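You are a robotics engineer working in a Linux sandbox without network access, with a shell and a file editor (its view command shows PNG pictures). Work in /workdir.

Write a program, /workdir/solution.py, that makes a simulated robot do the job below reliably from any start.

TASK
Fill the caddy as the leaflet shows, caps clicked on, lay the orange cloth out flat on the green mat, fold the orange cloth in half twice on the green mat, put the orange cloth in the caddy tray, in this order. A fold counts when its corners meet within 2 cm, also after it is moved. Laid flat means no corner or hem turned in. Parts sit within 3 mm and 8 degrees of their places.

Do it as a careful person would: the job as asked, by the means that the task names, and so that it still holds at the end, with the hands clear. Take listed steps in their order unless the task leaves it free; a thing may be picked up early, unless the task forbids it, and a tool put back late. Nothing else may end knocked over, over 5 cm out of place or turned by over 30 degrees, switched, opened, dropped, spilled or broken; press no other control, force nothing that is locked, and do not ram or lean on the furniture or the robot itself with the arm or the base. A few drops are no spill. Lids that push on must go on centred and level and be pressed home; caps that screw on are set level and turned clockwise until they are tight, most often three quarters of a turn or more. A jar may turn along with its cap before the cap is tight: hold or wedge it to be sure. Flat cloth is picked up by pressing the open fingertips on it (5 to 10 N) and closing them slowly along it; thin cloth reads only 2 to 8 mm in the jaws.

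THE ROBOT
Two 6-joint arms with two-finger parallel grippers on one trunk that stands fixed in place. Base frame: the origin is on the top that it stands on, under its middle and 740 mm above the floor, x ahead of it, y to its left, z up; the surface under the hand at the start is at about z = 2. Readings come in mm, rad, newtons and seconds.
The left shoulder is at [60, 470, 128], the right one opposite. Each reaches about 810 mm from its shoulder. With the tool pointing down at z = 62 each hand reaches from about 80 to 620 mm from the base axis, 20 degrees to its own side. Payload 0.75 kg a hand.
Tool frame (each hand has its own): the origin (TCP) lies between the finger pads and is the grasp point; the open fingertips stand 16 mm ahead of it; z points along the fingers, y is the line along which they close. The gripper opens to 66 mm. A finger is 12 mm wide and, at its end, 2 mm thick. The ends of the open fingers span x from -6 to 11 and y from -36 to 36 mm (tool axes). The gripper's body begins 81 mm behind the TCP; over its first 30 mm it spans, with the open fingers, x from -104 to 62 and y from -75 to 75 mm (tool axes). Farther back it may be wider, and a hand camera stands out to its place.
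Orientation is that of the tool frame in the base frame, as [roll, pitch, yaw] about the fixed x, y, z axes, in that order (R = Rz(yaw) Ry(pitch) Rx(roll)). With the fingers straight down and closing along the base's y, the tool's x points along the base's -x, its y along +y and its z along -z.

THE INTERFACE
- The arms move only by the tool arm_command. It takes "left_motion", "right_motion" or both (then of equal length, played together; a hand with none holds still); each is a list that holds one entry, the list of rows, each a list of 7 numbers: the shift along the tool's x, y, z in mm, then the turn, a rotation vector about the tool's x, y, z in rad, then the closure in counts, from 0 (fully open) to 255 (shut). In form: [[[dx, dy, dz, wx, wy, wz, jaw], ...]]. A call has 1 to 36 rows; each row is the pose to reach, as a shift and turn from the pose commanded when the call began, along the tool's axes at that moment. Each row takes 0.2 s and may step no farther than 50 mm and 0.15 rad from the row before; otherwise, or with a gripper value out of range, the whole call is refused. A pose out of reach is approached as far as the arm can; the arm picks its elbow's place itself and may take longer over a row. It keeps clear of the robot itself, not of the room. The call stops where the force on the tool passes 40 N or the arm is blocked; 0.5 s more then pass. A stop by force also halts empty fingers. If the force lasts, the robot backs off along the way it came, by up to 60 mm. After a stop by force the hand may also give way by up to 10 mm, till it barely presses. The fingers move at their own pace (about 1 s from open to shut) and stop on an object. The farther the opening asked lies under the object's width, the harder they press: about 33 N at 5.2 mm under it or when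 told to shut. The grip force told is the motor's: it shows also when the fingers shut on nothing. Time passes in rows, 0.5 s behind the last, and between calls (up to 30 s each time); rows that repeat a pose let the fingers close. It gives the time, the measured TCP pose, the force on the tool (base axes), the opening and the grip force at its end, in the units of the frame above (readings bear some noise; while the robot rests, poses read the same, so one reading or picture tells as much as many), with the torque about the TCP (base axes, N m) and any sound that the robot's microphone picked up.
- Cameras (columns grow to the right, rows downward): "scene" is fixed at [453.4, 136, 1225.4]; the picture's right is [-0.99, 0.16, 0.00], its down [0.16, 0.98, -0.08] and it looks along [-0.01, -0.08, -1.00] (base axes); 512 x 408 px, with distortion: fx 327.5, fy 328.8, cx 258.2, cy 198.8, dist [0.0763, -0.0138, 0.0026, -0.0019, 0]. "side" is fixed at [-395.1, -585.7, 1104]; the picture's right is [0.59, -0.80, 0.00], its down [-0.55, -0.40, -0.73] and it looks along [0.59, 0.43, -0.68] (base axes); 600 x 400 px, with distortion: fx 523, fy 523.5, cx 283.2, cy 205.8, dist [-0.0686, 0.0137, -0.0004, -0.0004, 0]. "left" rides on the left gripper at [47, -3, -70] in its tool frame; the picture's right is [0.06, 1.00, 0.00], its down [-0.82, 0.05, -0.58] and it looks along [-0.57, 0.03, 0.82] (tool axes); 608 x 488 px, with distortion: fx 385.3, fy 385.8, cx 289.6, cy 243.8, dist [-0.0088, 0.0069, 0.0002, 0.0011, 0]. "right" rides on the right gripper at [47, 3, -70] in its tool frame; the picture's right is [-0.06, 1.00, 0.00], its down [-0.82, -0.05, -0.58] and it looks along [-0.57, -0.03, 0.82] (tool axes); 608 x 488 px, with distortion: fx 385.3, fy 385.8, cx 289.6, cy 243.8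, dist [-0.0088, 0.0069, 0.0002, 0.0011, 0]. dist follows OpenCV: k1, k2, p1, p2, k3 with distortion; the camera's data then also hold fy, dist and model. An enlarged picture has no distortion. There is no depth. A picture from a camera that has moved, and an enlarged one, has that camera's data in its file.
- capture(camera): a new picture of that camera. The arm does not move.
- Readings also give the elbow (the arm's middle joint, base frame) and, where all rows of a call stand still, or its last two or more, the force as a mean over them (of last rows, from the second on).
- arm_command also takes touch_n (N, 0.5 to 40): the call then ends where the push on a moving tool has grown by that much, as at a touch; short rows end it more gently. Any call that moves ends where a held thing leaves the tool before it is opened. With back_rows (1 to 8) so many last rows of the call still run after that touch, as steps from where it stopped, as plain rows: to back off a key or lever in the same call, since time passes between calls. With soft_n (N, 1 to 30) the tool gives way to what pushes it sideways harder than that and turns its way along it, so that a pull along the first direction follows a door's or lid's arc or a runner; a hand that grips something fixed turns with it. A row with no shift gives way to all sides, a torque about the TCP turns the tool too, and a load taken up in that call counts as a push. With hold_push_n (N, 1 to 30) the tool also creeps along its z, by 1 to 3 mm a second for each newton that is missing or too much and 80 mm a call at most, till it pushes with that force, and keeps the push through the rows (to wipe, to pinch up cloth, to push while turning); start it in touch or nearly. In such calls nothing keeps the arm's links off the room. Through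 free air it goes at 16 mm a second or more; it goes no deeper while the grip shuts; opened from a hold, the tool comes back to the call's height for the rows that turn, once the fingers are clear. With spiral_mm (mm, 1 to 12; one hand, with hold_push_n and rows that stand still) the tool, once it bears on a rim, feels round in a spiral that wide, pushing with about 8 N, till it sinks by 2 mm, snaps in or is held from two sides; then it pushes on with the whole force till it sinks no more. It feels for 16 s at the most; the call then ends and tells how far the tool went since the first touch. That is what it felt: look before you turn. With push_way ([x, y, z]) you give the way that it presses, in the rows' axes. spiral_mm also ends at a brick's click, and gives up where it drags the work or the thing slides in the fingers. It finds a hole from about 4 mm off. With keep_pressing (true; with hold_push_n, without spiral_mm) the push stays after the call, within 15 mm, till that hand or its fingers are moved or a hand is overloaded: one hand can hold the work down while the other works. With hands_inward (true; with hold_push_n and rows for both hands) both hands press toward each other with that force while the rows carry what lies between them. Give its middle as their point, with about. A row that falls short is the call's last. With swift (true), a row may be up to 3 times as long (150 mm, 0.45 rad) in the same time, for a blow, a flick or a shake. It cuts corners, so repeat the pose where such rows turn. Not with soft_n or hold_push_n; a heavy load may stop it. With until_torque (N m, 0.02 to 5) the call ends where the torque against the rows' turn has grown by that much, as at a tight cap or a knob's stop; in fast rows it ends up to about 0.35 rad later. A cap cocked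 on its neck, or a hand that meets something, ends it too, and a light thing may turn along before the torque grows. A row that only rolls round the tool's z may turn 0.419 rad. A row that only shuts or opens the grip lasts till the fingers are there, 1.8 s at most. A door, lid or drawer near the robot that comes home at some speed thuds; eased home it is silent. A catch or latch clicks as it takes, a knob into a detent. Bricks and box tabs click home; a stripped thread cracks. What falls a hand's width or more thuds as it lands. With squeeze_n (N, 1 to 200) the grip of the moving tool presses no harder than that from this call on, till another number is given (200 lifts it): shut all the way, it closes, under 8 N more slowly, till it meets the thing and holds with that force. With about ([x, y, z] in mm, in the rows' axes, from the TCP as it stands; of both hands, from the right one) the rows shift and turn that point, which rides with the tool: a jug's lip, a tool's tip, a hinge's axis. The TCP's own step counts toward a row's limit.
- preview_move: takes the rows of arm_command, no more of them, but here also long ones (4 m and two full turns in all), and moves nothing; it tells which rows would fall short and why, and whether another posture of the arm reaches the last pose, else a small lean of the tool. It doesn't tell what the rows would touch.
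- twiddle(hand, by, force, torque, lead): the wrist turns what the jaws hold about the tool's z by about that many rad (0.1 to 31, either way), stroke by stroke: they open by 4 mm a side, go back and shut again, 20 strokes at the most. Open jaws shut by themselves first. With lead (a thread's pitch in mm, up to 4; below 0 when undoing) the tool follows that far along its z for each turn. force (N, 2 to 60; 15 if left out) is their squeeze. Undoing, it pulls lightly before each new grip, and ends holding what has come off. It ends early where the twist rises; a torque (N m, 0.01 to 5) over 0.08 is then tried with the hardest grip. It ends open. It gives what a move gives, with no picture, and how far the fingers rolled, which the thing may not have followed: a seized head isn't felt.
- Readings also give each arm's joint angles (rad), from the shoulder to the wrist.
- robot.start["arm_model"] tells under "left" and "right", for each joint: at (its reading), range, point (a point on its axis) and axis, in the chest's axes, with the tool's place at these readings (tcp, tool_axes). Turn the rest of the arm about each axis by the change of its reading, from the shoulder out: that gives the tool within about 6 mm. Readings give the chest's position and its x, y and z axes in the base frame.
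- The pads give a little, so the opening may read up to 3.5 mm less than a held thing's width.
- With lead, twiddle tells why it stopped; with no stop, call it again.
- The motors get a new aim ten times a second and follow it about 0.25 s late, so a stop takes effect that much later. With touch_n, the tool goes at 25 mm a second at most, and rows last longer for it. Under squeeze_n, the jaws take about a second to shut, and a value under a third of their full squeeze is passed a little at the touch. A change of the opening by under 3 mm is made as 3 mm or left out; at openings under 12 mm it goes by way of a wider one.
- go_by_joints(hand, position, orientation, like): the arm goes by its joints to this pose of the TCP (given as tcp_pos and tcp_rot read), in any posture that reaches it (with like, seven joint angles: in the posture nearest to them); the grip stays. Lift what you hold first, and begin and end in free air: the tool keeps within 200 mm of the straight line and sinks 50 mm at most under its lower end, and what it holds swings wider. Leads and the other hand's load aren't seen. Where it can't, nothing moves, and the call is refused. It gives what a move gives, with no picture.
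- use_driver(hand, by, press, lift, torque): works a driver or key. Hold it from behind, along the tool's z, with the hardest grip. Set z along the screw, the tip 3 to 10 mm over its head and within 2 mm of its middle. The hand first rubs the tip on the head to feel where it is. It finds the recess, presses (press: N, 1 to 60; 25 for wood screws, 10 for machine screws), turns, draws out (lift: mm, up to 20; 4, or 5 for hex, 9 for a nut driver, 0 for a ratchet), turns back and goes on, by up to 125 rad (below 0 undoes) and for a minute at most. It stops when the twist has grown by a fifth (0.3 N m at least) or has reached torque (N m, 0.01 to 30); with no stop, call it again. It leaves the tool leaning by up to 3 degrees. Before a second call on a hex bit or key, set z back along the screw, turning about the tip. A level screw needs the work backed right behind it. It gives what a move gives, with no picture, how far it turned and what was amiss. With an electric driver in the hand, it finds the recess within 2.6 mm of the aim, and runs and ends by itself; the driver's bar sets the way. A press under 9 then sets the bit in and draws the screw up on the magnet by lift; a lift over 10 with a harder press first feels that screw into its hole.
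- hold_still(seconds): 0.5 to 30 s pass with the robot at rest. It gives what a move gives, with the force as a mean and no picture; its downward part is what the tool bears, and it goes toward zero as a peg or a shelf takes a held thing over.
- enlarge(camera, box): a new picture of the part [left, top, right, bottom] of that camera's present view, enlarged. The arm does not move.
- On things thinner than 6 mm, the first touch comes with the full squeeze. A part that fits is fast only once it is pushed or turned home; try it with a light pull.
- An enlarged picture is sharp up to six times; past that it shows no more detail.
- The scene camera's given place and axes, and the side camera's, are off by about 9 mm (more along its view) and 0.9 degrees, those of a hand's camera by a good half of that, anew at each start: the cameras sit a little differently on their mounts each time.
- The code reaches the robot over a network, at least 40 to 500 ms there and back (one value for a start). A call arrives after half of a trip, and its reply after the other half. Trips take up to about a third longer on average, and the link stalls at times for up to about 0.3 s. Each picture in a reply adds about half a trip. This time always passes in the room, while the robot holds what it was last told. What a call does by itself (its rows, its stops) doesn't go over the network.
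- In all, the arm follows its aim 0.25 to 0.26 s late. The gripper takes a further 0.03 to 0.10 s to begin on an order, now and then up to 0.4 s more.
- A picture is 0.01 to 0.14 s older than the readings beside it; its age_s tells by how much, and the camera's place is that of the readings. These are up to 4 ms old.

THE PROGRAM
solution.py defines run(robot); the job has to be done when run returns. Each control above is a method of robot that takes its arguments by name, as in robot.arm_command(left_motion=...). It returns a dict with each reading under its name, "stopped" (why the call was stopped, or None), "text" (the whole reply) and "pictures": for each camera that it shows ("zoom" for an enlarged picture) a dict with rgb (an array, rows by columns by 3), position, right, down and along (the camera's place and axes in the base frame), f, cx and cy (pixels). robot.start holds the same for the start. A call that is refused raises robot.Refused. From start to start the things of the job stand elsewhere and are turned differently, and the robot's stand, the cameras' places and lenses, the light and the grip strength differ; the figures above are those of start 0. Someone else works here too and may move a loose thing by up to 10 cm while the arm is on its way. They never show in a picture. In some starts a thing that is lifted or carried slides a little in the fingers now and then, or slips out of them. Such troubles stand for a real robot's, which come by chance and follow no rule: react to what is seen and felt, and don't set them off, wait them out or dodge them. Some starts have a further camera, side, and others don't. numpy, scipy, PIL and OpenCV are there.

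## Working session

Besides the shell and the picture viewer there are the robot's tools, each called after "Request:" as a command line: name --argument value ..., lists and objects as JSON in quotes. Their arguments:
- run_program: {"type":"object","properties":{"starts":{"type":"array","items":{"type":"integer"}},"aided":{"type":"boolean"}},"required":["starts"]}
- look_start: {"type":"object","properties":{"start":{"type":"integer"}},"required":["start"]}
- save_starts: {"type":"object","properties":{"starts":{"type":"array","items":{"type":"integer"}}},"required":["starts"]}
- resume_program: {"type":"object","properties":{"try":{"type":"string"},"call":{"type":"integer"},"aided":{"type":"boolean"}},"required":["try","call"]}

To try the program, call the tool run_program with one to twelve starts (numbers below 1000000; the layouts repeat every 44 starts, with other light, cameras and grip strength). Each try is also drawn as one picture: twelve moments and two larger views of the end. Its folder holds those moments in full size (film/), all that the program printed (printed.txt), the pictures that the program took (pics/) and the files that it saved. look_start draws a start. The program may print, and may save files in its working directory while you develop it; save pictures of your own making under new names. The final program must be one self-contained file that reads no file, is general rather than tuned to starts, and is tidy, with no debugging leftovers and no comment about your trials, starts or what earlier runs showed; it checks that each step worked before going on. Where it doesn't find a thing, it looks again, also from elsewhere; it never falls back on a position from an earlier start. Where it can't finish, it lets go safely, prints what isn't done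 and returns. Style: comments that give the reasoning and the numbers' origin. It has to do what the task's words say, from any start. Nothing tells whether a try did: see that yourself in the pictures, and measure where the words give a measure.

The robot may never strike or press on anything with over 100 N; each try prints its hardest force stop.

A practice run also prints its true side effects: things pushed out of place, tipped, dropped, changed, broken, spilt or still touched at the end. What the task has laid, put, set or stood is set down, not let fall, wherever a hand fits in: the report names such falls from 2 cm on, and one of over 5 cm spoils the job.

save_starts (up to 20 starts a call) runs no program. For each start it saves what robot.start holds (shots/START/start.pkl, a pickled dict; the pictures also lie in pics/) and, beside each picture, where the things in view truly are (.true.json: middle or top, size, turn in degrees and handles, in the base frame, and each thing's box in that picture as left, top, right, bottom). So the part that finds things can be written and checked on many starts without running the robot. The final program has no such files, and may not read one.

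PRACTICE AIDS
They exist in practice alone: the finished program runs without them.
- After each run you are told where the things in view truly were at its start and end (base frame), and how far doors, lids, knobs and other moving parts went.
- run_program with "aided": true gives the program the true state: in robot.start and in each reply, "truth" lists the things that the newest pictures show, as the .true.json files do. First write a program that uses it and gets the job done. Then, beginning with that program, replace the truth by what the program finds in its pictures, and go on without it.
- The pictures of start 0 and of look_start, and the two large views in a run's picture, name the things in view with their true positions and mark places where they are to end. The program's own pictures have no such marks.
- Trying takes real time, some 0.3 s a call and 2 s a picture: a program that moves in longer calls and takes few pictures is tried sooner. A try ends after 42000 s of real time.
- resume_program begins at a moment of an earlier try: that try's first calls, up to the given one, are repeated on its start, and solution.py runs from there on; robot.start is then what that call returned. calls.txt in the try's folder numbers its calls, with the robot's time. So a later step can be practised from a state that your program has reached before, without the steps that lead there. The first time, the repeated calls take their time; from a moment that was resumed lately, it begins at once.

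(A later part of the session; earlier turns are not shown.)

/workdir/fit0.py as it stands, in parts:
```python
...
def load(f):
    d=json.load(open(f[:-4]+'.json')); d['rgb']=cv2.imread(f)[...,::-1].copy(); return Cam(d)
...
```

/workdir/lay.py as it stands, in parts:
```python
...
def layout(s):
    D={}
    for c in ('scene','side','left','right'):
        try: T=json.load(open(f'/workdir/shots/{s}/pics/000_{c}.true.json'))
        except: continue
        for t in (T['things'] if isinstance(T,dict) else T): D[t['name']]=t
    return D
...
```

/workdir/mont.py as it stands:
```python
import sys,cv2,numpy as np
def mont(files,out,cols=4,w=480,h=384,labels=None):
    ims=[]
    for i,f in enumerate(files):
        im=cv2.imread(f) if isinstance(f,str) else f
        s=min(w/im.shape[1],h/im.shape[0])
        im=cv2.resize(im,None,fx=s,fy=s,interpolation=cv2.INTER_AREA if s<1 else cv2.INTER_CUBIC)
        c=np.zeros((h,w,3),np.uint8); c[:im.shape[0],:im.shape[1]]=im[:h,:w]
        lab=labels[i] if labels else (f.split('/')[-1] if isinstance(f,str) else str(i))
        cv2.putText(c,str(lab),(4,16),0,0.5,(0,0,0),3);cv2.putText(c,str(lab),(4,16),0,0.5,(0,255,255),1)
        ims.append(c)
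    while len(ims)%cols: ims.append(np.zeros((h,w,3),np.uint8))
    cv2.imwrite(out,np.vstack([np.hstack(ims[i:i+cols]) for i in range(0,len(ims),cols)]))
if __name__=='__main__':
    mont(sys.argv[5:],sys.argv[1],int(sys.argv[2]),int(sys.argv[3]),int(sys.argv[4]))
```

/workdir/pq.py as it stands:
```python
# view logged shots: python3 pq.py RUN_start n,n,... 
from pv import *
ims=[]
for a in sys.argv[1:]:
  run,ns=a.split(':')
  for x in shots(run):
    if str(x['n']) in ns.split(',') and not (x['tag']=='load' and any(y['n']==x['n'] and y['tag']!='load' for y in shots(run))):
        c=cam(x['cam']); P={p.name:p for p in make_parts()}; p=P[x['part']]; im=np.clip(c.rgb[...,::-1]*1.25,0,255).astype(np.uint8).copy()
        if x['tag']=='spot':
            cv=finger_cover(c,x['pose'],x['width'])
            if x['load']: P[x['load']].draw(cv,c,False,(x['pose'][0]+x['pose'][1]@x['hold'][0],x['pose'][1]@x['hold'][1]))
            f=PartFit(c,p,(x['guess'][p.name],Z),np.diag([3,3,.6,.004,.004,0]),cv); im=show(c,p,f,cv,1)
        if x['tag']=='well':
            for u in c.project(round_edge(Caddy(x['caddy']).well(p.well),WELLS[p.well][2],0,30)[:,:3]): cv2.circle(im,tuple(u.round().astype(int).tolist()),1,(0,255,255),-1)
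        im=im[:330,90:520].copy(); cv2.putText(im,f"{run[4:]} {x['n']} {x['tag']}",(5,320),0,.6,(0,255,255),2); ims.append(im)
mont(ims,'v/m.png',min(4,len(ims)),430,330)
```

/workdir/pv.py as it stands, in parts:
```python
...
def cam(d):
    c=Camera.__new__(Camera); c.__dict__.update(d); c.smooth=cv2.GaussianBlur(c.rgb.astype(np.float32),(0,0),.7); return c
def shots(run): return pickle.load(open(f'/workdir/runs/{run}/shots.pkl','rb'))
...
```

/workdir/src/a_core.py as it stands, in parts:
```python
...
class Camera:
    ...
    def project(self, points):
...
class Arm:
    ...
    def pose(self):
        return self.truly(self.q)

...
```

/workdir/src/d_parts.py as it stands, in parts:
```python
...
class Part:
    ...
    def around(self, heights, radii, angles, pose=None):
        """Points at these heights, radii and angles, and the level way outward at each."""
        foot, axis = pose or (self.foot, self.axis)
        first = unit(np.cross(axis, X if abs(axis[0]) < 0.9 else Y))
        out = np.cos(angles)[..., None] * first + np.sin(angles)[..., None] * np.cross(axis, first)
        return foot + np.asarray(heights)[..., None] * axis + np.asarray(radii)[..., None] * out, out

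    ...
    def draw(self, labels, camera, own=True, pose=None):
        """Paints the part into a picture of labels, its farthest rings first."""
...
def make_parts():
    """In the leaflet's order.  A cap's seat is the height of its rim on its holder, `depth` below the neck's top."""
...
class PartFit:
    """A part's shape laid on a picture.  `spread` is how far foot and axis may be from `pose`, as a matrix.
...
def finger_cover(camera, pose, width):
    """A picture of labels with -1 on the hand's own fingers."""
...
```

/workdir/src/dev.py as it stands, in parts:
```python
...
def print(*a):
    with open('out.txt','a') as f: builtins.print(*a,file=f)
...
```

View /workdir/v/m.png

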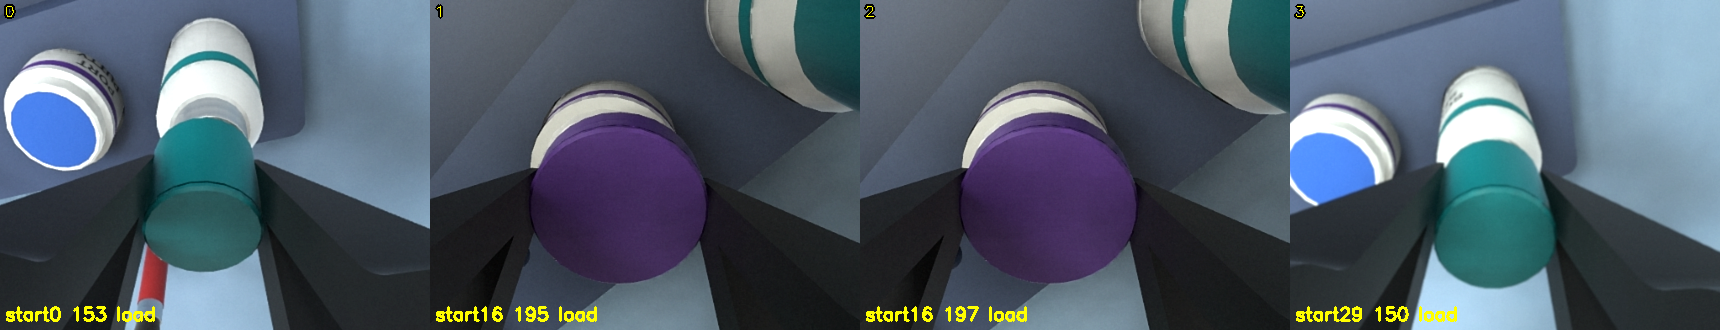

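```bash
cd /workdir; cat pv.py; grep -E "spot (putty|spray|swab)" runs/034_start*/out.txt | awk -F: '{print substr($1,10,7),$2}' | cut -c1-150 | grep -vE "#(4|5|6|7|8|9)[0-9] " | head -30; python3 pq.py 034_start0:148 034_start16:192,275 034_start29:309 2>&1 | head
```

```text
from off import *
from mont import mont
def cam(d):
    c=Camera.__new__(Camera); c.__dict__.update(d); c.smooth=cv2.GaussianBlur(c.rgb.astype(np.float32),(0,0),.7); return c
def shots(run): return pickle.load(open(f'/workdir/runs/{run}/shots.pkl','rb'))
def show(c,part,f,cover=None,k=2,box=None):
    im=cv2.resize(c.rgb[...,::-1],None,fx=k,fy=k,interpolation=cv2.INTER_CUBIC); im=np.clip(im*1.3,0,255).astype(np.uint8)
    if cover is not None:
        for ct in cv2.findContours((cover<0).astype(np.uint8),cv2.RETR_LIST,cv2.CHAIN_APPROX_SIMPLE)[0]: cv2.polylines(im,[ct*k],True,(255,255,0),1)
    marks,px,nm,found=f.debug
    if len(marks)==0: return im
    u=c.project(part.around(*marks.T,f.pose)[0]); ms=((u-px)*nm).sum(1)
    for a,m,fo in zip(u,ms,found): cv2.circle(im,tuple(((a+.5)*k*8).astype(int).tolist()),10,(0,255,0) if fo and abs(m)<1.2 else (0,255,255) if fo else (0,0,255),-1,cv2.LINE_AA,3)
    lo=np.maximum(u.min(0)-25,0).astype(int)*k; hi=(u.max(0)+25).astype(int)*k
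    return im[lo[1]:hi[1],lo[0]:hi[0]] if box else im
def held(x,P):
    c=cam(x['cam']); p=P[x['part']]; pl,ax=x['pose']; pose=(pl+ax@x['hold'][0],ax@x['hold'][1])
    S=np.zeros((6,6)); S[:3,:3]=ax*[3,1.5,2]; S[3:,3:]=ax*[.02,.05,.001]
    f=PartFit(c,p,pose,S,np.zeros(c.rgb.shape[:2],int)); return c,p,f
if __name__=='__main__':
    P={p.name:p for p in make_parts()}; ims=[]; res={}
    for s in (0,4,16,21,24,29):
        for x in shots(f'031_start{s}'):
            if x['tag'] in('low','high','held') and x['width']>5:
                c,p,f=held(x,P); pl,ax=x['pose']; d=(f.pose[0]-pl)@ax-x['hold'][0]; t=(f.pose[1]@ax-x['hold'][1])[:2]*57.3
                res.setdefault(p.name,[]).append(np.r_[d,t,f.count,f.share*100])
                if s==4 and x['tag']=='low': ims.append(show(c,p,f,finger_cover(c,x['pose'],x['width']),2,True))
    for n,R in res.items(): R=np.array(R); print(n,len(R),'mean',R.mean(0),'sd',R.std(0),'min share',R[:,-1].min().round())
    mont(ims,'v/m.png',4,480,760)
start0/    #113 t=146.6 spot swab tube moved [-0.41  0.08 -0.89] vs true [ 0.3  0.9 -0.9] 0 154 0.72
start0/    #116 t=149.3 spot swab tube moved [0.03 0.32 0.25] vs true [ 0.3  1.2 -0.7] 0 163 0.63
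start0/    #148 t=191.1 spot spray moved [ 0.22 -0.75 -0.6 ] vs true [ 0.3  1.2 -0.6] 0 185 0.85
start0/    #235 t=286.8 spot spray moved [2.44 0.17 0.17] vs true [ 2.7  1.4 -0.4] 0 142 0.66
start16    #118 t=164.6 spot swab tube moved [ 0.86  0.04 -1.43] vs true [ 1.6 -0.  -1.4] 0 195 0.90
start16    #121 t=167.6 spot swab tube moved [-0.91  0.4   1.43] vs true [ 0.7  0.4 -0. ] 0 187 0.75
start16    #124 t=170.2 spot swab tube moved [ 0.33 -0.35 -0.7 ] vs true [ 1.   0.  -0.7] 0 164 0.65
start16    #127 t=172.7 spot swab tube moved [ 0.3  -0.24 -0.54] vs true [ 1.3 -0.2 -1.3] 0 155 0.61
start16    #157 t=211.0 spot spray moved [-0.49  0.12 -0.34] vs true [ 0.1  0.9 -0.3] 0 184 0.82
start16    #192 t=254.8 spot putty pot moved [ 2.47  1.03 -0.05] vs true [ 3.   1.8 -1. ] 0 262 0.70
start16    #275 t=353.2 spot putty pot moved [-1.24 -1.62  0.12] vs true [ 1.8  1.2 -0.9] 0 258 0.74
start29    #100 t=137.8 spot swab tube moved [-0.35  0.09  0.04] vs true [ 1.1  0.7 -0.6] 0 170 0.65
start29    #103 t=140.2 spot swab tube moved [ 0.39 -0.08  0.22] vs true [ 1.5  0.6 -0.3] 0 165 0.64
start29    #145 t=190.2 spot spray moved [0.59 0.53 0.21] vs true [-0.3  1.2  0.2] 0 185 0.82
start29    #246 t=312.4 spot putty pot moved [-0.03  0.36  0.09] vs true [ 1.1  1.  -0.9] 0 262 0.76
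start29    #309 t=393.0 spot swab tube moved [-1.36  2.16  0.26] vs true [-0.2  0.8  0.3] 0 144 0.75
start4/    #101 t=160.3 spot swab tube moved [ 0.39  0.5  -0.71] vs true [-0.3  1.2 -0.7] 0 164 0.77
start4/    #104 t=163.8 spot swab tube moved [ 0.65 -0.23 -0.27] vs true [ 0.3  1.  -1. ] 0 168 0.66
```

View /workdir/v/m.png

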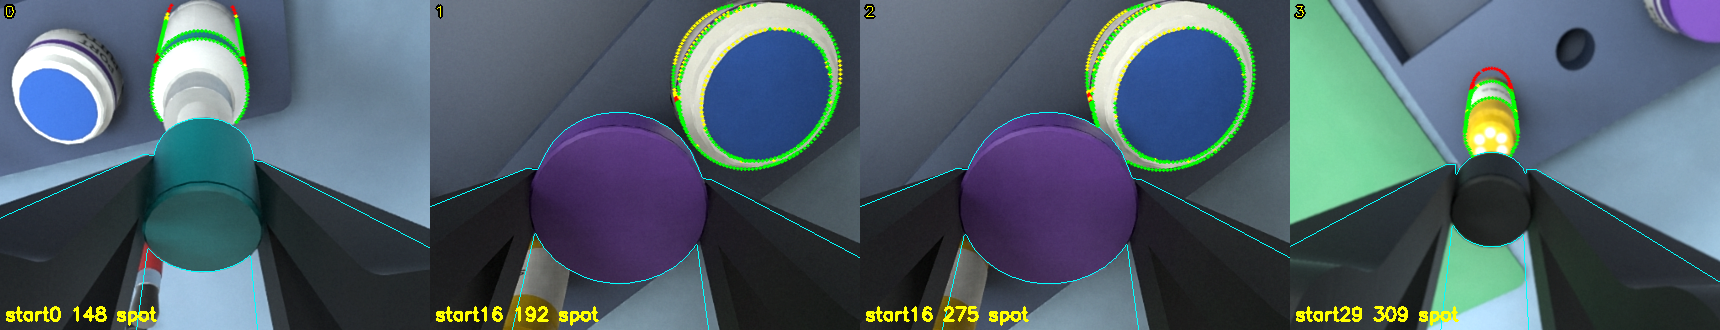

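```bash
cd /workdir; cat > t9.py <<'E'
from pv import *
import sys
def rel(run,name,lo,hi,zs):
    P={p.name:p for p in make_parts()}; p=P[name]; h=p.on; last=None
    for x in shots(run):
        if x['load']==name and lo<=x['n']<=hi and x['tag']=='load':
            c=cam(x['cam']); pl,ax=x['pose']; pose=(pl+ax@x['hold'][0],ax@x['hold'][1])
            S=np.zeros((6,6)); S[:3,:3]=ax*[1,.5,.8]; S[3:,3:]=ax*[.01,.015,0]
            f=PartFit(c,p,pose,S,np.zeros(c.rgb.shape[:2],int),1.5)
            cv=finger_cover(c,x['pose'],x['width']); p.draw(cv,c,False,f.pose)
            tr=x['truth'][name][0]-x['truth'][h.name][0]
            s=f"{x['n']} true {tr.round(0)} old {(f.pose[0]-x['guess'][h.name]-tr).round(1)}"
            for z in zs:
                g=PartFit(c,h,(x['guess'][h.name],Z),np.diag([3,3,z,.004,.004,0]),cv,4)
                s+=f" | z{z} {(f.pose[0]-g.pose[0]-tr).round(1)} {g.count}/{g.share:.2f}"
            print(s)
for a in [('034_start16','purple cap',192,209),('034_start16','teal cap',157,170),('034_start0','teal cap',148,161),('034_start29','teal cap',145,156),('034_start29','purple cap',246,258),('034_start29','black cap',309,314)]:
    print(a); rel(*a,(.6,4))
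E
python3 t9.py 2>&1 | head -60; grep -hE "peck" runs/034_start{29,4}/out.txt | cut -c1-110 | head -20; sed -n '/^class Arm/,$p' src/a_core.py | head -150
```

```text
('034_start16', 'purple cap', 192, 209)
192 true [ -9. -37.  51.] old [-1.2  0.1  1.8] | z0.6 [-3.9 -1.   1.9] 266/0.68 | z4 [-3.9 -1.   1.9] 266/0.67
195 true [ 3.  1. 43.] old [-2.6 -0.6  1.1] | z0.6 [-1.   4.7  0.9] 149/0.73 | z4 [-1.1  4.6  0.6] 153/0.74
197 true [ 3.  1. 42.] old [-3.3 -0.8  2. ] | z0.6 [-1.9  3.3  1.9] 138/0.67 | z4 [-2.   3.3  1.8] 142/0.73
201 true [ 4.  1. 43.] old [-4.  -0.5  1.3] | z0.6 [-1.3  4.9  1.1] 160/0.81 | z4 [-1.4  4.7  0.9] 150/0.75
203 true [ 4. -0. 44.] old [-4.1 -0.6  1.2] | z0.6 [-1.4  4.7  1.1] 165/0.77 | z4 [-1.4  4.8  1.1] 167/0.76
205 true [ 4.  1. 43.] old [-3.7 -1.2  1.5] | z0.6 [-1.   4.3  1. ] 165/0.79 | z4 [-1.   4.2  0.6] 167/0.77
209 true [ 4.  1. 43.] old [-3.5 -0.6  2. ] | z0.6 [-1.3  4.8  1.9] 152/0.78 | z4 [-1.2  4.9  1.7] 155/0.80
('034_start16', 'teal cap', 157, 170)
157 true [ 15. -21. 100.] old [-1.1 -0.3  0.1] | z0.6 [-0.6 -0.4  0.4] 187/0.84 | z4 [-0.6 -0.4  0.5] 186/0.83
160 true [ 2. -0. 82.] old [-0.7 -0.1  0.1] | z0.6 [-2.   0.2  0.1] 183/0.73 | z4 [-2.   0.2  0.1] 181/0.72
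162 true [ 1. -0. 82.] old [-0.4  0.3  0.4] | z0.6 [-1.8  1.2  0.3] 193/0.78 | z4 [-1.8  1.2  0.2] 190/0.78
164 true [ 0.  1. 82.] old [ 0.1 -0.4  0.6] | z0.6 [-0.9  0.   0.5] 197/0.79 | z4 [-0.9  0.   0.3] 200/0.80
166 true [-1.  0. 82.] old [0.3 0.1 0.7] | z0.6 [-1.   0.5  0.7] 192/0.76 | z4 [-0.7  0.5  0.7] 204/0.82
('034_start0', 'teal cap', 148, 161)
148 true [ 0.  2. 98.] old [ 0.1 -0.9 -0.4] | z0.6 [-0.1 -0.1  0.2] 185/0.85 | z4 [-0.1 -0.1  0.4] 182/0.85
151 true [ 3.  1. 82.] old [-1.9  0.8  1.5] | z0.6 [-1.2 -0.1  1.5] 188/0.80 | z4 [-1.3 -0.   1.6] 188/0.80
153 true [ 1. -1. 82.] old [-2.   0.5  1.4] | z0.6 [-1.5 -0.2  1.3] 193/0.75 | z4 [-1.4 -0.1  1.3] 191/0.74
155 true [ 3. -1. 80.] old [-2.7  1.1  2.7] | z0.6 [-2.2  0.4  2.5] 188/0.74 | z4 [-2.1  0.4  2.5] 189/0.74
159 true [ 1. -1. 80.] old [-1.9  0.8  2.3] | z0.6 [-1.4  0.3  2.2] 189/0.76 | z4 [-1.4  0.3  2.1] 192/0.76
161 true [ 2. -1. 80.] old [-2.3  1.2  2.5] | z0.6 [-1.7  0.7  2.4] 190/0.75 | z4 [-1.7  0.7  2.3] 193/0.75
('034_start29', 'teal cap', 145, 156)
145 true [19. -9. 96.] old [0.5 0.  1.2] | z0.6 [-0.1 -0.5  1. ] 186/0.82 | z4 [-0.1 -0.5  0.9] 183/0.78
148 true [ 4.  4. 90.] old [-0.  -1.5  0.5] | z0.6 [-1.9 -0.3 -0.7] 140/0.59 | z4 [-1.9 -0.3 -1. ] 142/0.59
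150 true [-2. -0. 78.] old [ 0.8 -0.7  0.8] | z0.6 [-1.8 -0.1 -0.9] 139/0.56 | z4 [-1.7 -0.1 -1.3] 143/0.58
152 true [-2. -0. 78.] old [ 0.1  0.  -0. ] | z0.6 [-2.4  0.4 -1.4] 160/0.65 | z4 [-2.3  0.4 -1.8] 161/0.66
154 true [-1. -0. 80.] old [-0.1 -0.2  1.1] | z0.6 [-2.1  0.6 -0.1] 143/0.59 | z4 [-2.   0.6 -0.4] 156/0.64
('034_start29', 'purple cap', 246, 258)
246 true [-34. -29.  72.] old [-1.6 -0.1  1.7] | z0.6 [-1.6 -0.5  1.6] 261/0.76 | z4 [-1.6 -0.5  1.6] 266/0.77
249 true [ 2.  1. 42.] old [-1.1 -0.3  2.3] | z0.6 [-1.8  4.   1.4] 155/0.73 | z4 [-1.8  3.9  0.7] 145/0.71
251 true [ 2. -3. 43.] old [-1.3  0.3  1.8] | z0.6 [-2.4  5.   0.5] 160/0.72 | z4 [-2.4  5.   0.3] 161/0.72
253 true [ 0.  0. 44.] old [-1.3  0.5  2.3] | z0.6 [-2.5  5.2  0.7] 128/0.66 | z4 [-2.4  4.9 -0.6] 119/0.60
255 true [ 1.  0. 41.] old [-1.2  0.6  2.6] | z0.6 [-2.2  5.3  0.6] 138/0.65 | z4 [-2.2  5.  -0.1] 139/0.63
('034_start29', 'black cap', 309, 314)
309 true [ 0.  0. 99.] old [-1.   2.1 -0.1] | z0.6 [ 0.4 -0.  -0.5] 140/0.74 | z4 [ 0.5 -0.1 -1.1] 147/0.76
312 true [-1. -0. 75.] old [ 0.9 -0.  -1.1] | z0.6 [ 1.   0.  -2.7] 140/0.69 | z4 [ 1.2 -0.1 -3.6] 141/0.69
   #62 t=88.2 peck spray [ 0.59  0.26 -3.58] F [0.  0.1 2.4]
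   #88 t=123.7 peck putty pot [ 0.57 -1.21 -4.18] F [ 1.  -0.4  1.8]
   #122 t=163.9 peck swab tube [ 0.02 -0.87 -4.26] F [0.6 0.  2. ]
   #156 t=203.5 peck teal cap [ 0.02 -1.17 -1.21] F [1.1 0.2 8.5]
   #166 t=215.6 peck teal cap [ 0.38 -1.23 -1.02] F [3.2 1.  6.5]
   #176 t=227.6 peck teal cap [ 0.26 -1.51 -1.04] F [ 1.5 -1.1 10.7]
   #186 t=239.6 peck teal cap [ 0.56  0.46 -1.  ] F [0.2 0.6 9.5]
   #196 t=251.3 peck teal cap [-0.45 -1.17 -3.94] F [0.7 0.1 2.6]
   #257 t=326.1 peck purple cap [ 0.35 -0.06 -2.64] F [ 1.5 -0.5  4.5]
   #314 t=398.9 peck black cap [-0.57 -1.07 -5.56] F [1.1 0.3 2.8]
   #354 t=447.4 peck brush [ 1.99 -1.7   0.13] F [-0.2  1.1 11.9]
   #364 t=459.4 peck brush [-0.79 -0.33 -4.85] F [ 2.3 -0.9  4. ]
   #66 t=105.6 peck spray [ 0.43 -0.59 -2.75] F [ 1.5 -0.4  1.8]
   #95 t=149.6 peck putty pot [-0.46 -0.32 -3.58] F [1.4 0.9 3.5]
   #121 t=190.1 peck swab tube [-0.22  0.2  -5.59] F [0.2 0.8 1.4]
class Arm:
    def __init__(self, name, start):
        self.name = name
        self.shoulder = np.array(start["arm_model"][name]["point"][1], float) + [0, 0, start["chest position"][2]]
        self.errors = np.zeros(len(ERROR_SPREAD))
        # The left arm is the right one's mirror image, so three of its joints count backwards.
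        self.signs = np.array([-1, 1, 1, -1, 1, -1]) if name == "left" else np.ones(6)
        self.jaw = 0
        self.read(start)
        self.way = np.zeros(6)
        self.lead = np.array([-FRICTION, 0 * FRICTION, FRICTION])
        self.goal = self.q
        self.aim = self.forward(self.q + GIVE * self.weight(self.q))
        self.aim_known = False
        self.target = None
        # The camera's mount as the task's text gives it: pitched by 35 degrees, rolled by 0.06 rad.
        roll = turn(Z * (-0.06 if name == "left" else 0.06))
        self.mount = (roll @ [47.0, 0, -70.0], roll @ turn(-Y * np.radians(35)) @ turn(Z * np.pi / 2))
        self.lens = Camera(start["pictures"][name])
        self.sightings, self.tips = [], None

    def read(self, reply):
        self.reading = (np.array(reply[self.name + "_tcp_pos"], float),
                        Rotation.from_euler("xyz", reply[self.name + "_tcp_rot"]).as_matrix())
        self.q = np.array(reply[self.name + "_joint angles"])[[0, 1, 3, 4, 5, 6]] * self.signs
        self.width = reply[self.name + "_width"]
        self.force = np.array(reply[self.name + "_wrist_force"], float)

    def links(self, q):
        """The tool's pose, and each joint's axis and a point on it."""
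        waist = turn(Z * q[0])
        upper = waist @ turn(Y * (q[1] + KINK - np.pi / 2))
        fore = upper @ turn(Y * (q[2] - KINK))
        rolled = fore @ turn(X * q[3])
        hand = rolled @ turn(Y * q[4]) @ turn(X * q[5])
        elbow = self.shoulder + UPPER_ARM * upper[:, 0]
        wrist = elbow + FOREARM * fore[:, 0]
        return ((wrist + WRIST * hand[:, 0], hand @ FLANGE),
                np.array([Z, waist[:, 1], waist[:, 1], fore[:, 0], rolled[:, 1], hand[:, 0]]),
                np.array([self.shoulder, self.shoulder, elbow, wrist, wrist, wrist]))

    def forward(self, q):
        return self.links(q)[0]

    def inverse(self, pose):
        """The joints for a pose, with the wrist bent the way that it starts; None out of reach."""
        position, axes = pose
        wrist = position - WRIST * axes[:, 2] - self.shoulder
        cosine = (wrist @ wrist - UPPER_ARM ** 2 - FOREARM ** 2) / (2 * UPPER_ARM * FOREARM)
        if abs(cosine) > 1:
            return None
        bend = np.arccos(cosine)
        rise = (np.arctan2(wrist[2], np.hypot(wrist[0], wrist[1]))
                + np.arctan2(FOREARM * np.sin(bend), UPPER_ARM + FOREARM * np.cos(bend)))
        m = (turn(Z * bearing(wrist)) @ turn(Y * (bend - rise))).T @ axes @ FLANGE.T
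        return np.array([bearing(wrist), np.pi / 2 - rise - KINK, bend + KINK, np.arctan2(m[1, 0], -m[2, 0]),
                         np.arccos(np.clip(m[0, 0], -1, 1)), np.arctan2(m[0, 1], m[0, 2])])

    def weight(self, q):
        """The arm's weight as a moment about each joint (kg m), from rough masses of its links."""
        (position, axes), joint_axes, points = self.links(q)
        centres = np.array([(points[1] + points[2]) / 2, (points[2] + points[3]) / 2, points[3],
                            position - 90 * axes[:, 2]])
        masses = np.array([1.0, 0.9, 0.3, 0.8]) * (np.array([2, 3, 5, 6]) > np.arange(6)[:, None])
        arms = masses @ centres - masses.sum(1)[:, None] * points
        return (arms[:, 0] * joint_axes[:, 1] - arms[:, 1] * joint_axes[:, 0]) / 1000

    def joint_errors(self, q):
        return self.errors[:6] + np.r_[0, self.errors[6:10], 0] * self.weight(q)

    def truly(self, q):
        """Where the tool truly is when the joints read q."""
        position, axes = self.forward(q + self.joint_errors(q))
        tilt = turn([self.errors[13], self.errors[14], 0])
        return self.shoulder + self.errors[10:13] + tilt @ (position - self.shoulder), tilt @ axes

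    def joints_for(self, pose):
        """What the joints have to read for the tool to be truly at this pose; None out of reach."""
        tilt = turn([self.errors[13], self.errors[14], 0]).T
        true_q = self.inverse((self.shoulder + tilt @ (pose[0] - self.shoulder - self.errors[10:13]), tilt @ pose[1]))
        if true_q is None:
            return None
        q = true_q - self.joint_errors(true_q - self.errors[:6])
        return q if np.all((q > LOWEST) & (q < HIGHEST)) else None

    def reaches(self, pose, elbow=0.45):
        """Whether the pose can be had with elbow and wrist bent; straight, they fall short of commands."""
        q = self.joints_for(pose)
        return q is not None and q[2] > elbow and q[4] > 0.22

    def read_camera(self, camera):
        """A picture's own pose is free of the readings' noise, so it gives the joints best."""
        axes = camera.axes @ self.mount[1].T
        q = self.inverse((camera.position - axes @ self.mount[0], axes))
        if q is not None and np.abs(q - self.q).max() < 0.1:
            self.q = q

    def true_mount(self, errors=None):
        errors = self.errors if errors is None else errors
        return self.mount[0] + errors[15:18], turn(errors[18:21]) @ self.mount[1]

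    def eye(self, pose):
        """The hand camera's pose when the tool is at this one."""
        offset, axes = self.true_mount()
        return pose[0] + pose[1] @ offset, pose[1] @ axes

    def eye_slopes(self, q):
        """How the hand camera shifts and turns with each of the arm's errors, as columns."""
        pose, joint_axes, points = self.links(q + self.joint_errors(q))
        eye, none = self.eye(pose)[0], np.zeros((3, 3))
        joints = np.c_[np.cross(joint_axes, eye - points), joint_axes].T
        tilts = np.c_[np.cross([X, Y], eye - self.shoulder), [X, Y]].T
        return np.c_[joints, (joints * self.weight(q))[:, 1:5], np.r_[np.eye(3), none], tilts,
                     np.r_[pose[1], none], np.r_[none, pose[1]]]

    @property
    def pose(self):
        return self.truly(self.q)

    def heading(self, point):
        return bearing(np.asarray(point)[:2] - self.shoulder[:2])

    def sinking_way(self):
        """The way to shift the command so that the soft joints press straight down and don't wander."""
        (position, _), joint_axes, points = self.links(self.q)
        slopes = np.cross(joint_axes, position - points)
        return unit(-(SOFTNESS * slopes[:, 2]) @ slopes)

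    def command_for(self, q):
        """The pose to command so that the joints go on to q, given the way that each goes."""
        change = q - self.goal
        self.way = np.where(np.abs(change) > 3e-4, np.sign(change), self.way)
        self.goal = np.where(np.abs(change) > 3e-4, q, self.goal)
        self.aim_q = q + GIVE * self.weight(q) + self.lead[self.way.astype(int) + 1, np.arange(6)]
        return self.forward(self.aim_q)

    def learn(self, start_q):
        """After a free move: what is left to the goal corrects the command or the joints' leads."""
        short = self.goal - self.q
        if not self.aim_known:
            # Pressing shifts the command by an amount that isn't told, but doesn't turn it.
            self.aim = (self.aim[0] + self.reading[0] - self.forward(self.goal)[0], self.aim[1])
            self.aim_known = True
        elif np.abs(short).max() < 0.04:
            moved = np.abs(self.q - start_q) > 0.001
            self.lead[self.way.astype(int) + 1, np.arange(6)] += 0.6 * short * moved
            usual = np.outer([-1, 0, 1], FRICTION)
            self.lead = usual + np.clip(self.lead - usual, -0.015, 0.015)
```

```bash
cd /workdir; cat > t10.py <<'E'
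from pv import *
def rings(c,part,pose,im,k,col):
    for h,r,_ in part.profile:
        if r>0:
            u=c.project(part.around(h,r,np.linspace(0,2*np.pi,90),pose)[0]); cv2.polylines(im,[((u+.5)*k*8).astype(np.int32)],True,col,1,cv2.LINE_AA,3)
ims=[]
for run,n,name in [('034_start16',192,'putty pot'),('034_start29',246,'putty pot')]:
    P={p.name:p for p in make_parts()}; p=P[name]
    x=next(x for x in shots(run) if x['n']==n and x['tag']=='spot'); c=cam(x['cam'])
    cv=finger_cover(c,x['pose'],x['width']); P[x['load']].draw(cv,c,False,(x['pose'][0]+x['pose'][1]@x['hold'][0],x['pose'][1]@x['hold'][1]))
    for S in ([3,3,.6,.004,.004,0],[3,3,3,.05,.05,0]):
        f=PartFit(c,p,(x['guess'][name],Z),np.diag(S),cv,3); print(run,f.pose[0]-x['truth'][name][0],f.pose[1][:2]*57.3,f.count,f.share,x['truth'][name][1])
        k=3; im=cv2.resize(c.rgb[...,::-1],None,fx=k,fy=k,interpolation=cv2.INTER_CUBIC); rings(c,p,f.pose,im,k,(0,0,255))
        u=(c.project(f.pose[0]+35*Z)*k).astype(int); ims.append(im[max(0,u[1]-280):u[1]+300,max(0,u[0]-300):u[0]+300])
mont(ims,'v/m.png',4,480,480)
E
python3 t10.py 2>&1 | head
```

```text
034_start16 [ 3.   1.8 -1. ] [-3.6 -1. ] 262 0.7043010752688172 0
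034_start16 [ 3.4  1.8 -1. ] [-4.1 -1. ] 263 0.7013333333333334 0
034_start29 [ 1.1  1.  -0.9] [0. 0.] 262 0.7572254335260116 0
034_start29 [ 0.9  0.9 -0.9] [0.2 0.2] 254 0.7604790419161677 0
```

View /workdir/v/m.png

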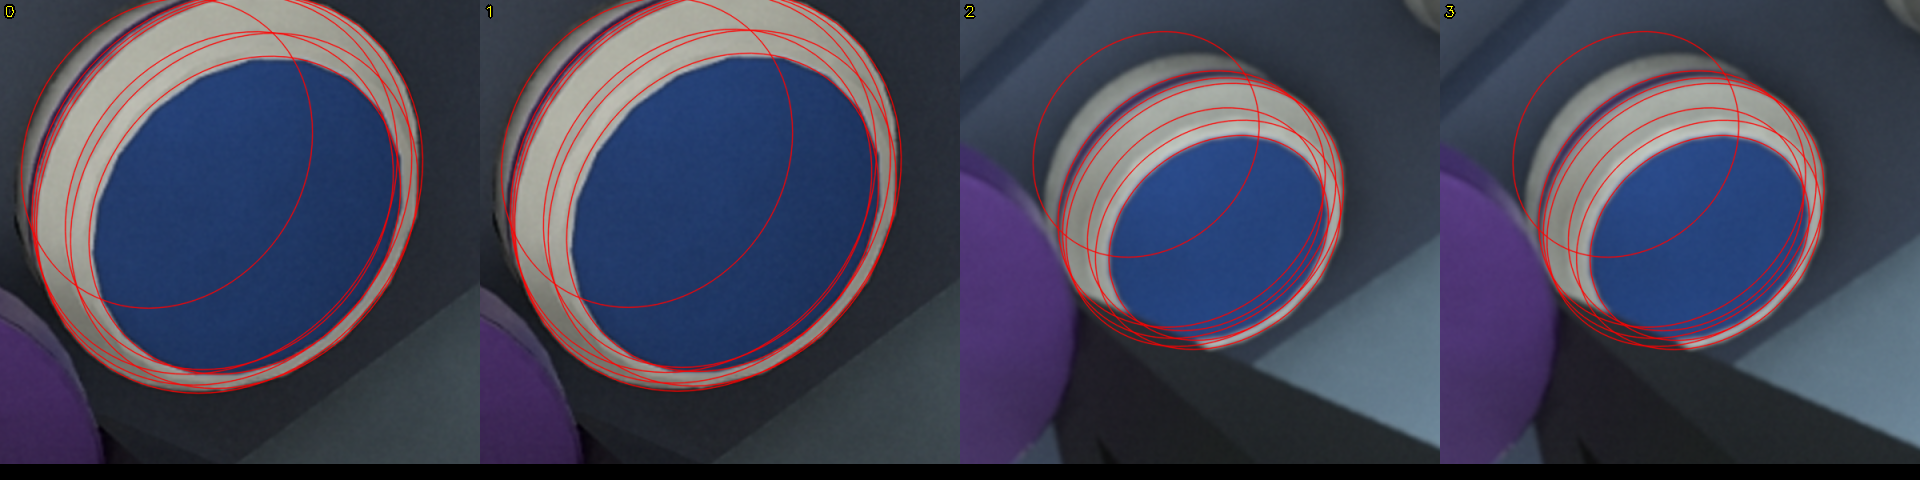

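```bash
cd /workdir; cat dry3.py | head -70; python3 - <<'E'
import json,glob,numpy as np
for s in range(44):
    T=json.load(open(glob.glob(f'shots/{s}/*scene*.true.json')[0])) if glob.glob(f'shots/{s}/*scene*.true.json') else None
    if T is None: print(s,glob.glob(f'shots/{s}/*')[:8]); break
    T=T if isinstance(T,list) else T.get('things',T)
    if s==4: print([t for t in T if 'leaflet' in str(t)]); 
E
sed -n 1,40p lay.py
```

```text
"""kinematic dry run of the caddy work with perfect arms and sight: python3 dry3.py STARTS [q]"""
import sys,os,types,builtins,pickle,time
sys.path.insert(0,'/workdir'); from lay import layout
src=open('/workdir/solution.py').read(); G={}; exec(src,G); globals().update(G); print=builtins.print
G['print']=print if len(sys.argv)<3 else (lambda *a:print(*a) if any(k in str(a[0]) for k in('Trace','setback','WARN')) else None)
os.makedirs('/tmp/dry',exist_ok=True); os.chdir('/tmp/dry')
def play(self,plans,jaws=None,free=True,**o):
    for arm,plan in plans.items():
        Q=np.array([arm.q]+list(plan)); st=np.abs(np.diff(Q,axis=0)).max(); arm.q=arm.goal=Q[-1]
        if Q[1:,2].min()<.34 or np.abs(Q[1:,4]).min()<.2 or st>.35: print('WARN',arm.name,(arm.pose[0]).round(),'elbow %.2f pitch %.2f step %.2f'%(Q[1:,2].min(),np.abs(Q[1:,4]).min(),st))
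    return dict(stopped=None,text='')
def stay(s,jaws,rows=1,**k):
    s.heard.append('snap' if 'hold_push_n' in k else ''); s.left.width=2*CUR['part'].radius-1.5; return dict(stopped=None,text='',heard='snap')
CUR={}; Rig.play=play; Rig.stay=stay; Rig.fix_aim=lambda s,a:None; Rig.picture=lambda s,a:a.lens.placed(*a.eye(a.pose)); Rig.look=Rig.picture
def fs(part,views,feet): f=tpart(part)[0]; return at_height(f,round(f[2]/2)*2)
G['find_standing']=fs; G['find_well']=lambda c,w,r,cv:w; CaddyWork.spot=lambda s,p,c,r:CUR.update(part=p) or True; CaddyWork.check_load=lambda s,c:None; CaddyWork.find_caddy=lambda s:None
nt=CaddyWork.note; O=[]
def note(B,tag,p,*a):
    if tag in('pick','put'): O.append(f"{p.name[:3] if tag=='pick' else '>'}{a[0].lean:.1f}/{a[0].gap:.0f}".replace('0.','.'))
    if tag=='setback': print(tag,p.name,*a)
CaddyWork.note=note
for s in (range(44) if sys.argv[1]=='all' else sys.argv[1].split(',')):
    D=layout(int(s)); my=D['green mat']['top'][1]; st=pickle.load(open(f'/workdir/shots/{s}/start.pkl','rb')); st['truth']=list(D.values()); O.clear(); t=time.time()
    def survey(rig): rig.caddy=Caddy((337,my+320,0)); rig.mat=Mat((374,my,0),rig.caddy); rig.landmarks=[rig.caddy,rig.mat]; rig.go_home(rig.arms)
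    Rig.survey=survey; G['run'](types.SimpleNamespace(start=st,Refused=KeyError)); print(s,' '.join(O).replace(' >','>'),f'{time.time()-t:.0f}s')
0 ['shots/0/start.pkl', 'shots/0/pics']
import json,numpy as np,cv2
N=['screen spray','putty pot','red dust brush','yellow swab tube','teal spray cap','purple pot cap','black tube cap']
def layout(s):
    D={}
    for c in ('scene','side','left','right'):
        try: T=json.load(open(f'/workdir/shots/{s}/pics/000_{c}.true.json'))
        except: continue
        for t in (T['things'] if isinstance(T,dict) else T): D[t['name']]=t
    return D
if __name__=='__main__':
    im=np.full((560,1400,3),255,np.uint8); col=[(200,200,0),(255,0,200),(0,0,255),(0,200,255),(150,150,0),(150,0,120),(0,0,0)]
    P=lambda x,y:(int(1100-y*1.2),int(540-(x-330)*1.2))
    names=set(); far=[]; nn=[]
    for s in range(44):
        D=layout(s); my=D['green mat']['top'][1]; names|=set(D)
        pos={n:np.array(D[n]['centre'][:2]) for n in N if n in D}
        if len(pos)<7: print(s,'missing',set(N)-set(pos))
        for k,n in enumerate(N):
            if n in pos:
                cv2.circle(im,P(*pos[n]),5,col[k],-1); far.append((round(np.hypot(*(pos[n]-[60,470]))),round(np.hypot(*(pos[n]-[60,-470]))),s,n,pos[n].tolist(),my))
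                nn+= [(round(np.hypot(*(pos[n]-pos[m]))-D[n]['size'][0]/2-D[m]['size'][0]/2),s,n[:8],m[:8]) for m in pos if m<n]
        cv2.rectangle(im,P(468,my+420),P(206,my+220),(255,0,0),1); cv2.rectangle(im,P(549,my+210),P(199,my-210),(0,160,0),1)
    for r in (500,600,700,750): cv2.circle(im,P(60,470),int(r*1.2),(128,128,128),1)
    cv2.circle(im,P(60,-470),int(750*1.2),(128,128,255),1); cv2.line(im,P(750,-300),P(750,900),(0,0,0),2)
    cv2.imwrite('v/m.png',im); print(names); print(*sorted(far)[::-1][:16],sep='\n'); print(sorted(nn)[:14]); print([ (n,[round(float(np.percentile([f[0] for f in far if f[3]==n],q))) for q in (0,50,90,100)]) for n in N])
```

```bash
cd /workdir; python3 lay.py | cut -c1-250 | sed -n 1,20p; python3 - <<'E'
from lay import *
for s in (0,4,16,21): print(layout(s).get('caddy leaflet'))
E
grep -E "^(UPPER_ARM|FOREARM|WRIST|KINK|LOWEST|HIGHEST|FRICTION|GIVE|SOFTNESS)|UPPER_ARM,|FRICTION," src/a_core.py; python3 mont.py v/m.png 2 900 620 shots/4/pics/000_scene.png $(ls runs/034_start4/film/*.png | tail -1)
```

```text
{'red dust brush', 'white charging lead', 'teal spray cap', 'black tube cap', 'white mended phone', 'purple pot cap', 'charging lead plug', 'caddy tray', 'putty pot', 'blue mended phone', 'orange cloth', 'yellow swab tube', 'black mended phone', 'cad
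(779, 748, 21, 'teal spray cap', [661.0, -25.0], -40.0)
(771, 747, 4, 'teal spray cap', [656.0, -19.0], -40.0)
(761, 795, 29, 'black tube cap', [680.0, 28.0], -40.0)
(749, 822, 26, 'putty pot', [688.0, 61.0], -90.0)
(748, 736, 41, 'purple pot cap', [634.0, -9.0], -40.0)
(745, 725, 10, 'putty pot', [625.0, -15.0], -90.0)
(742, 844, 14, 'teal spray cap', [695.0, 86.0], -40.0)
(741, 735, 17, 'teal spray cap', [629.0, -5.0], -40.0)
(738, 842, 12, 'teal spray cap', [691.0, 88.0], -40.0)
(737, 746, 9, 'purple pot cap', [633.0, 7.0], -40.0)
(736, 835, 19, 'black tube cap', [686.0, 82.0], -40.0)
(735, 841, 36, 'putty pot', [688.0, 89.0], -40.0)
(734, 708, 23, 'yellow swab tube', [607.0, -20.0], -40.0)
(731, 803, 22, 'yellow swab tube', [664.0, 59.0], -40.0)
(729, 819, 2, 'teal spray cap', [672.0, 74.0], -40.0)
(727, 907, 39, 'red dust brush', [716.0, 157.0], -40.0)
[(21, 40, 'screen s', 'purple p'), (22, 6, 'yellow s', 'red dust'), (22, 20, 'red dust', 'black tu'), (23, 38, 'teal spr', 'black tu'), (24, 19, 'yellow s', 'red dust'), (24, 25, 'red dust', 'black tu'), (24, 32, 'yellow s', 'red dust'), (25, 12, 'ye
[('screen spray', [390, 570, 654, 680]), ('putty pot', [399, 616, 714, 749]), ('red dust brush', [455, 562, 685, 727]), ('yellow swab tube', [405, 560, 680, 734]), ('teal spray cap', [371, 580, 735, 779]), ('purple pot cap', [389, 576, 688, 748]), ('
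None
None
{'name': 'caddy leaflet', 'centre': [642.0, -276.0, 133.0], 'size': [420.0, 193.0, 265.0], 'yaw': -92.0, 'tilt': 0, 'foot_top_z': [0.0, 265.0], 'box': [-29, 304, 294, 500]}
None
UPPER_ARM, FOREARM, WRIST, KINK = 305.9, 300.0, 199.7, 0.1956
LOWEST = np.array([-3.0, -1.78, 0.20, -3.0, 0.05, -3.0])
HIGHEST = np.array([3.0, 1.19, 3.05, 3.0, 2.15, 3.0])
GIVE = np.array([0, -0.018, -0.027, -0.3, 0, 0])
FRICTION = np.array([0.005, 0.010, 0.0105, 0.0035, 0.006, 0.007])
SOFTNESS = np.array([1, 1, 1.5, 4, 4, 4])
        self.lead = np.array([-FRICTION, 0 * FRICTION, FRICTION])
```

View /workdir/v/m.png

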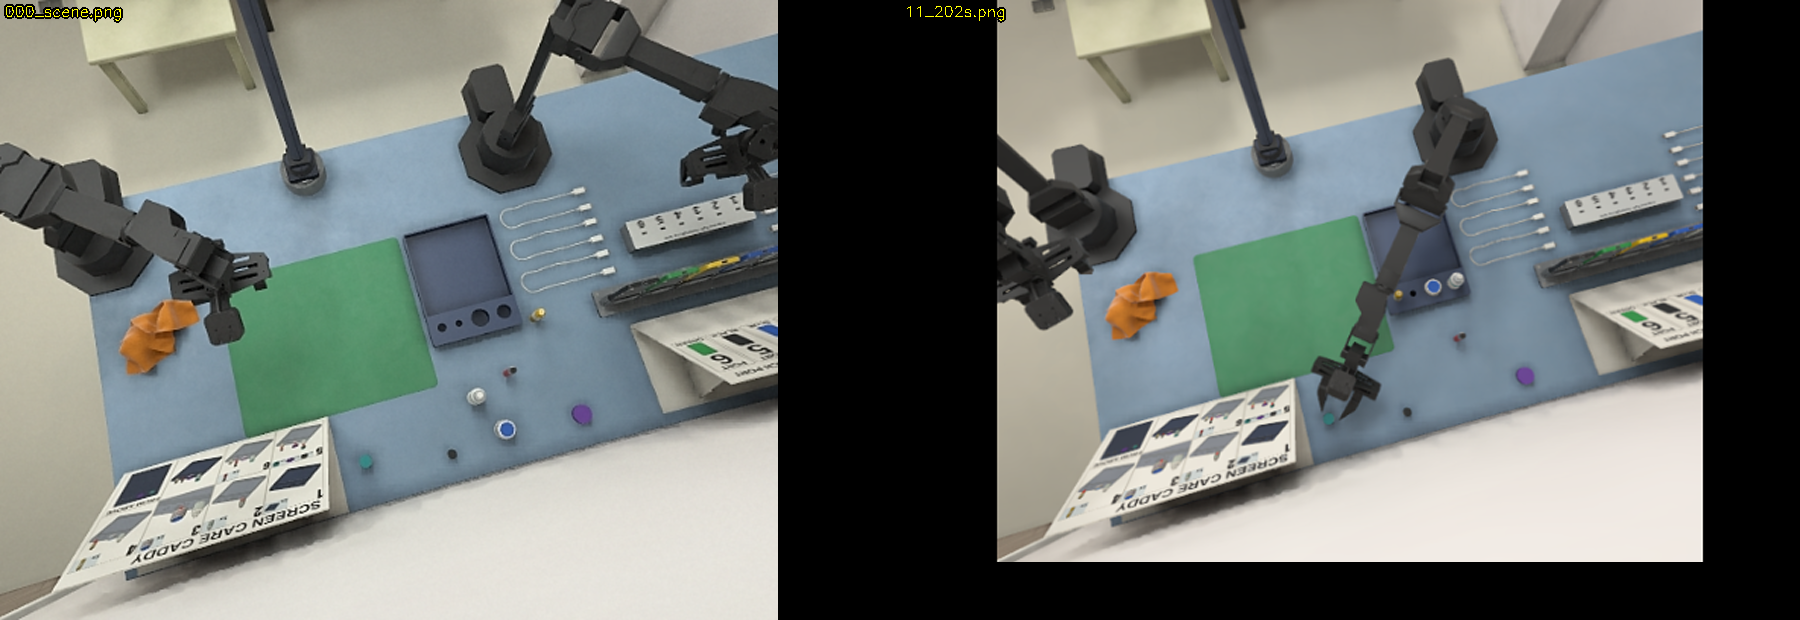

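```bash
cd /workdir; cat src/dev.py | sed -n 1,80p | cut -c1-220; cat x20.py | cut -c1-260; ls runs/034_start4; grep -E "teal" runs/034_start4/out.txt | cut -c1-170 | head
```

```text
# ---- dev only ----
import builtins, pickle, time, traceback
np.set_printoptions(suppress=True,linewidth=200,precision=1)
def print(*a):
    with open('out.txt','a') as f: builtins.print(*a,file=f)
class Spy:
    def __init__(s,robot):
        s._r=robot; s.start=robot.start; s.Refused=robot.Refused; s.log=[]; s.t0=time.time(); s.last=robot.start; s.truth={}; s.npic=0; s.quiet=False
        s.note(robot.start); s.my=s.truth['green mat']['top'][1] if 'green mat' in s.truth else None
    def note(s,r):
        T=r.get('truth') or []
        for t in (T['things'] if isinstance(T,dict) else T): s.truth[t['name']]=t
    def __getattr__(s,k):
        f=getattr(s._r,k)
        def g(**kw):
            r=f(**kw); s.note(r)
            d={a:v for a,v in r.items() if a!='pictures'}; d.update(call=k,kw=kw,wall=time.time()-s.t0); s.log.append(d)
            if 'time_s' in r: s.last=r
            if k=='go_by_joints' and not s.quiet: print(f"  #{len(s.log)} t={r['time_s']} gbj {kw['hand']}",np.array(r[kw['hand']+'_tcp_pos'])-kw['position'],r['stopped'])
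            if k=='arm_command' and not s.quiet:
                o={a:v for a,v in kw.items() if 'motion' not in a}
                for h in ('left','right'):
                    if h+'_motion' in kw:
                        arm=getattr(DEV['rig'],h); arm.read(r); p=arm.pose[0]; m=kw[h+'_motion'][0]
                        print(f"  #{len(s.log)} t={r['time_s']} w={time.time()-s.t0:.0f} {h[0]} n={len(m)} jaw={m[-1][6]} p={p} err={(p-arm.target[0]) if arm.target else ''} F={r[h+'_wrist_force']} wd={r[h+'_width']} {o 
            if r.get('stopped'): print(f'     #{len(s.log)} TEXT',r['stopped'][:160])
            if 'heard' in r: print(f'     #{len(s.log)} SOUND',r['heard'])
            return r
        return g
DEV={}
def tw(p):
    """true base frame -> my frame"""
    rig=DEV['rig']; return rig.mat.world(np.array(p,float)-[374,rig.robot.my,0])
def tcloth(tag=''):
    c=DEV['rig'].robot.truth['orange cloth']; C=tw(c['own_corners'])
    if tag: print('  CLOTH',tag,C.round().astype(int).tolist(),c['lies_open'],c['top_z'])
    return C
def film(name,P,half=260):
    rig=DEV['rig']; r=rig.robot
    if name not in rig.fixed_cameras: return
    c=Camera(r.start['pictures'][name]); u=c.project(np.array(P,float)); k=half*c.focus[0]/c.depth(P); H,W=c.rgb.shape[:2]
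    r.enlarge(camera=name,box=[int(v) for v in (max(0,u[0]-k*W/H),max(0,u[1]-k),min(W,u[0]+k*W/H),min(H,u[1]+k))])
_lf=Rig.learn_from
def _learn_from(self,arm,camera):
    n=len(arm.sightings); c=_lf(self,arm,camera)
    if len(arm.sightings)>n:
        s=arm.sightings[-1][1]; d=s.change[:3]+np.cross(s.change[3:6],arm.pose[0]-s.camera.position)
        print(f'  #{len(self.robot.log)} sight {arm.name} n={s.count} share={s.share:.2f} tip moved {d} rot {length(s.change[3:6])*57.3:.2f}')
    else: print(f'  #{len(self.robot.log)} no sighting {arm.name}')
    return c
Rig.learn_from=_learn_from
def dev_run(robot,job):
    spy=Spy(robot); rig=DEV['rig']=Rig(spy)
    try: job(rig)
    except Exception: print(traceback.format_exc())
    finally: pickle.dump(spy.log,open('log.pkl','wb'))
def save_outline(o,tag,marks=()):
    """plan picture of an outline + its cameras, for offline work"""
    C=tcloth(); n=len(DEV['rig'].robot.log)+DEV.get('base',0); save_state()
    pickle.dump(dict(cams=[{k:v for k,v in c.__dict__.items() if k!="smooth"} for c in o.cameras],around=o.origin+330,C=C,mat=DEV['rig'].mat.place,tag=tag,marks=marks),open(f'o{n:03d}.pkl','wb'))
def save_state():
    rig=DEV['rig']; keep=lambda o,drop:{k:v for k,v in o.__dict__.items() if k not in drop}
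    pickle.dump(dict(arms=[dict(keep(a,('sightings','lens')),sightings=[(q,dict(equations=s.equations,places=s.places,pose=(s.camera.position,s.camera.axes))) for q,s in a.sightings]) for a in rig.arms],
        mat=rig.mat.place,anchor=rig.landmarks[0].place,caddy=rig.caddy.place,empty=rig.caddy.empty,my=rig.robot.my,truth=rig.robot.truth),open(f's{len(rig.robot.log)+DEV.get("base",0):03d}.pkl','wb'))
def resume_run(robot,job,run,call):
    import types
    st=pickle.load(open(f'/workdir/runs/{run}/s{call:03d}.pkl','rb')); start=pickle.load(open(f'/workdir/shots/{int(run.split("start")[1])%44}/start.pkl','rb'))
    spy=Spy(robot); spy.start=start; spy.truth=st['truth']; spy.my=st['my']; rig=DEV['rig']=Rig(spy); DEV['base']=call
    rig.caddy=Caddy(st['caddy']); rig.caddy.empty=st['empty']; rig.mat=Mat(st['mat'],rig.caddy); rig.mat.loose=.5; rig.surveyed=True; an=Caddy(st.get('anchor',st['caddy'])); an.stale=True; rig.landmarks=[an,rig.mat]
    for a,d in zip(rig.arms,st['arms']):
        a.__dict__.update(d); a.sightings=[(q,types.SimpleNamespace(equations=s['equations'],places=s['places'],camera=a.lens.placed(*s['pose']))) for q,s in d['sightings']]
    try: job(rig)
    except Exception: print(traceback.format_exc())
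    finally: pickle.dump(spy.log,open('log.pkl','wb'))
def job(rig):
    r=rig.robot; r.quiet=True; rig.survey(); save_state(); B=CaddyWork(rig)
    try:
        B.fill(); B.find_caddy(); print('END',rig.caddy.place,[(p.name[:3],(tpart(p)[0]-p.foot).round().tolist(),tpart(p)[1]) for p in B.parts])
    finally: pickle.dump(SHOTS,open('shots.pkl','wb')); save_state()
def run(robot): dev_run(robot,job)
calls.txt
film
film.png
log.pkl
out.txt
pics
printed.txt
s035.pkl
s127.pkl
shots.pkl
solution.py
   #127 t=201.1 spot teal cap moved [ 4.3  -2.57 -3.5 ] vs true [ 4.9 -1.8 -4. ] 0 71 0.57
#127 t=201.1 setback teal cap the left hand cannot reach [660. -16.  32.]
<run_path>.Trouble: the hand cannot get at the teal cap
```

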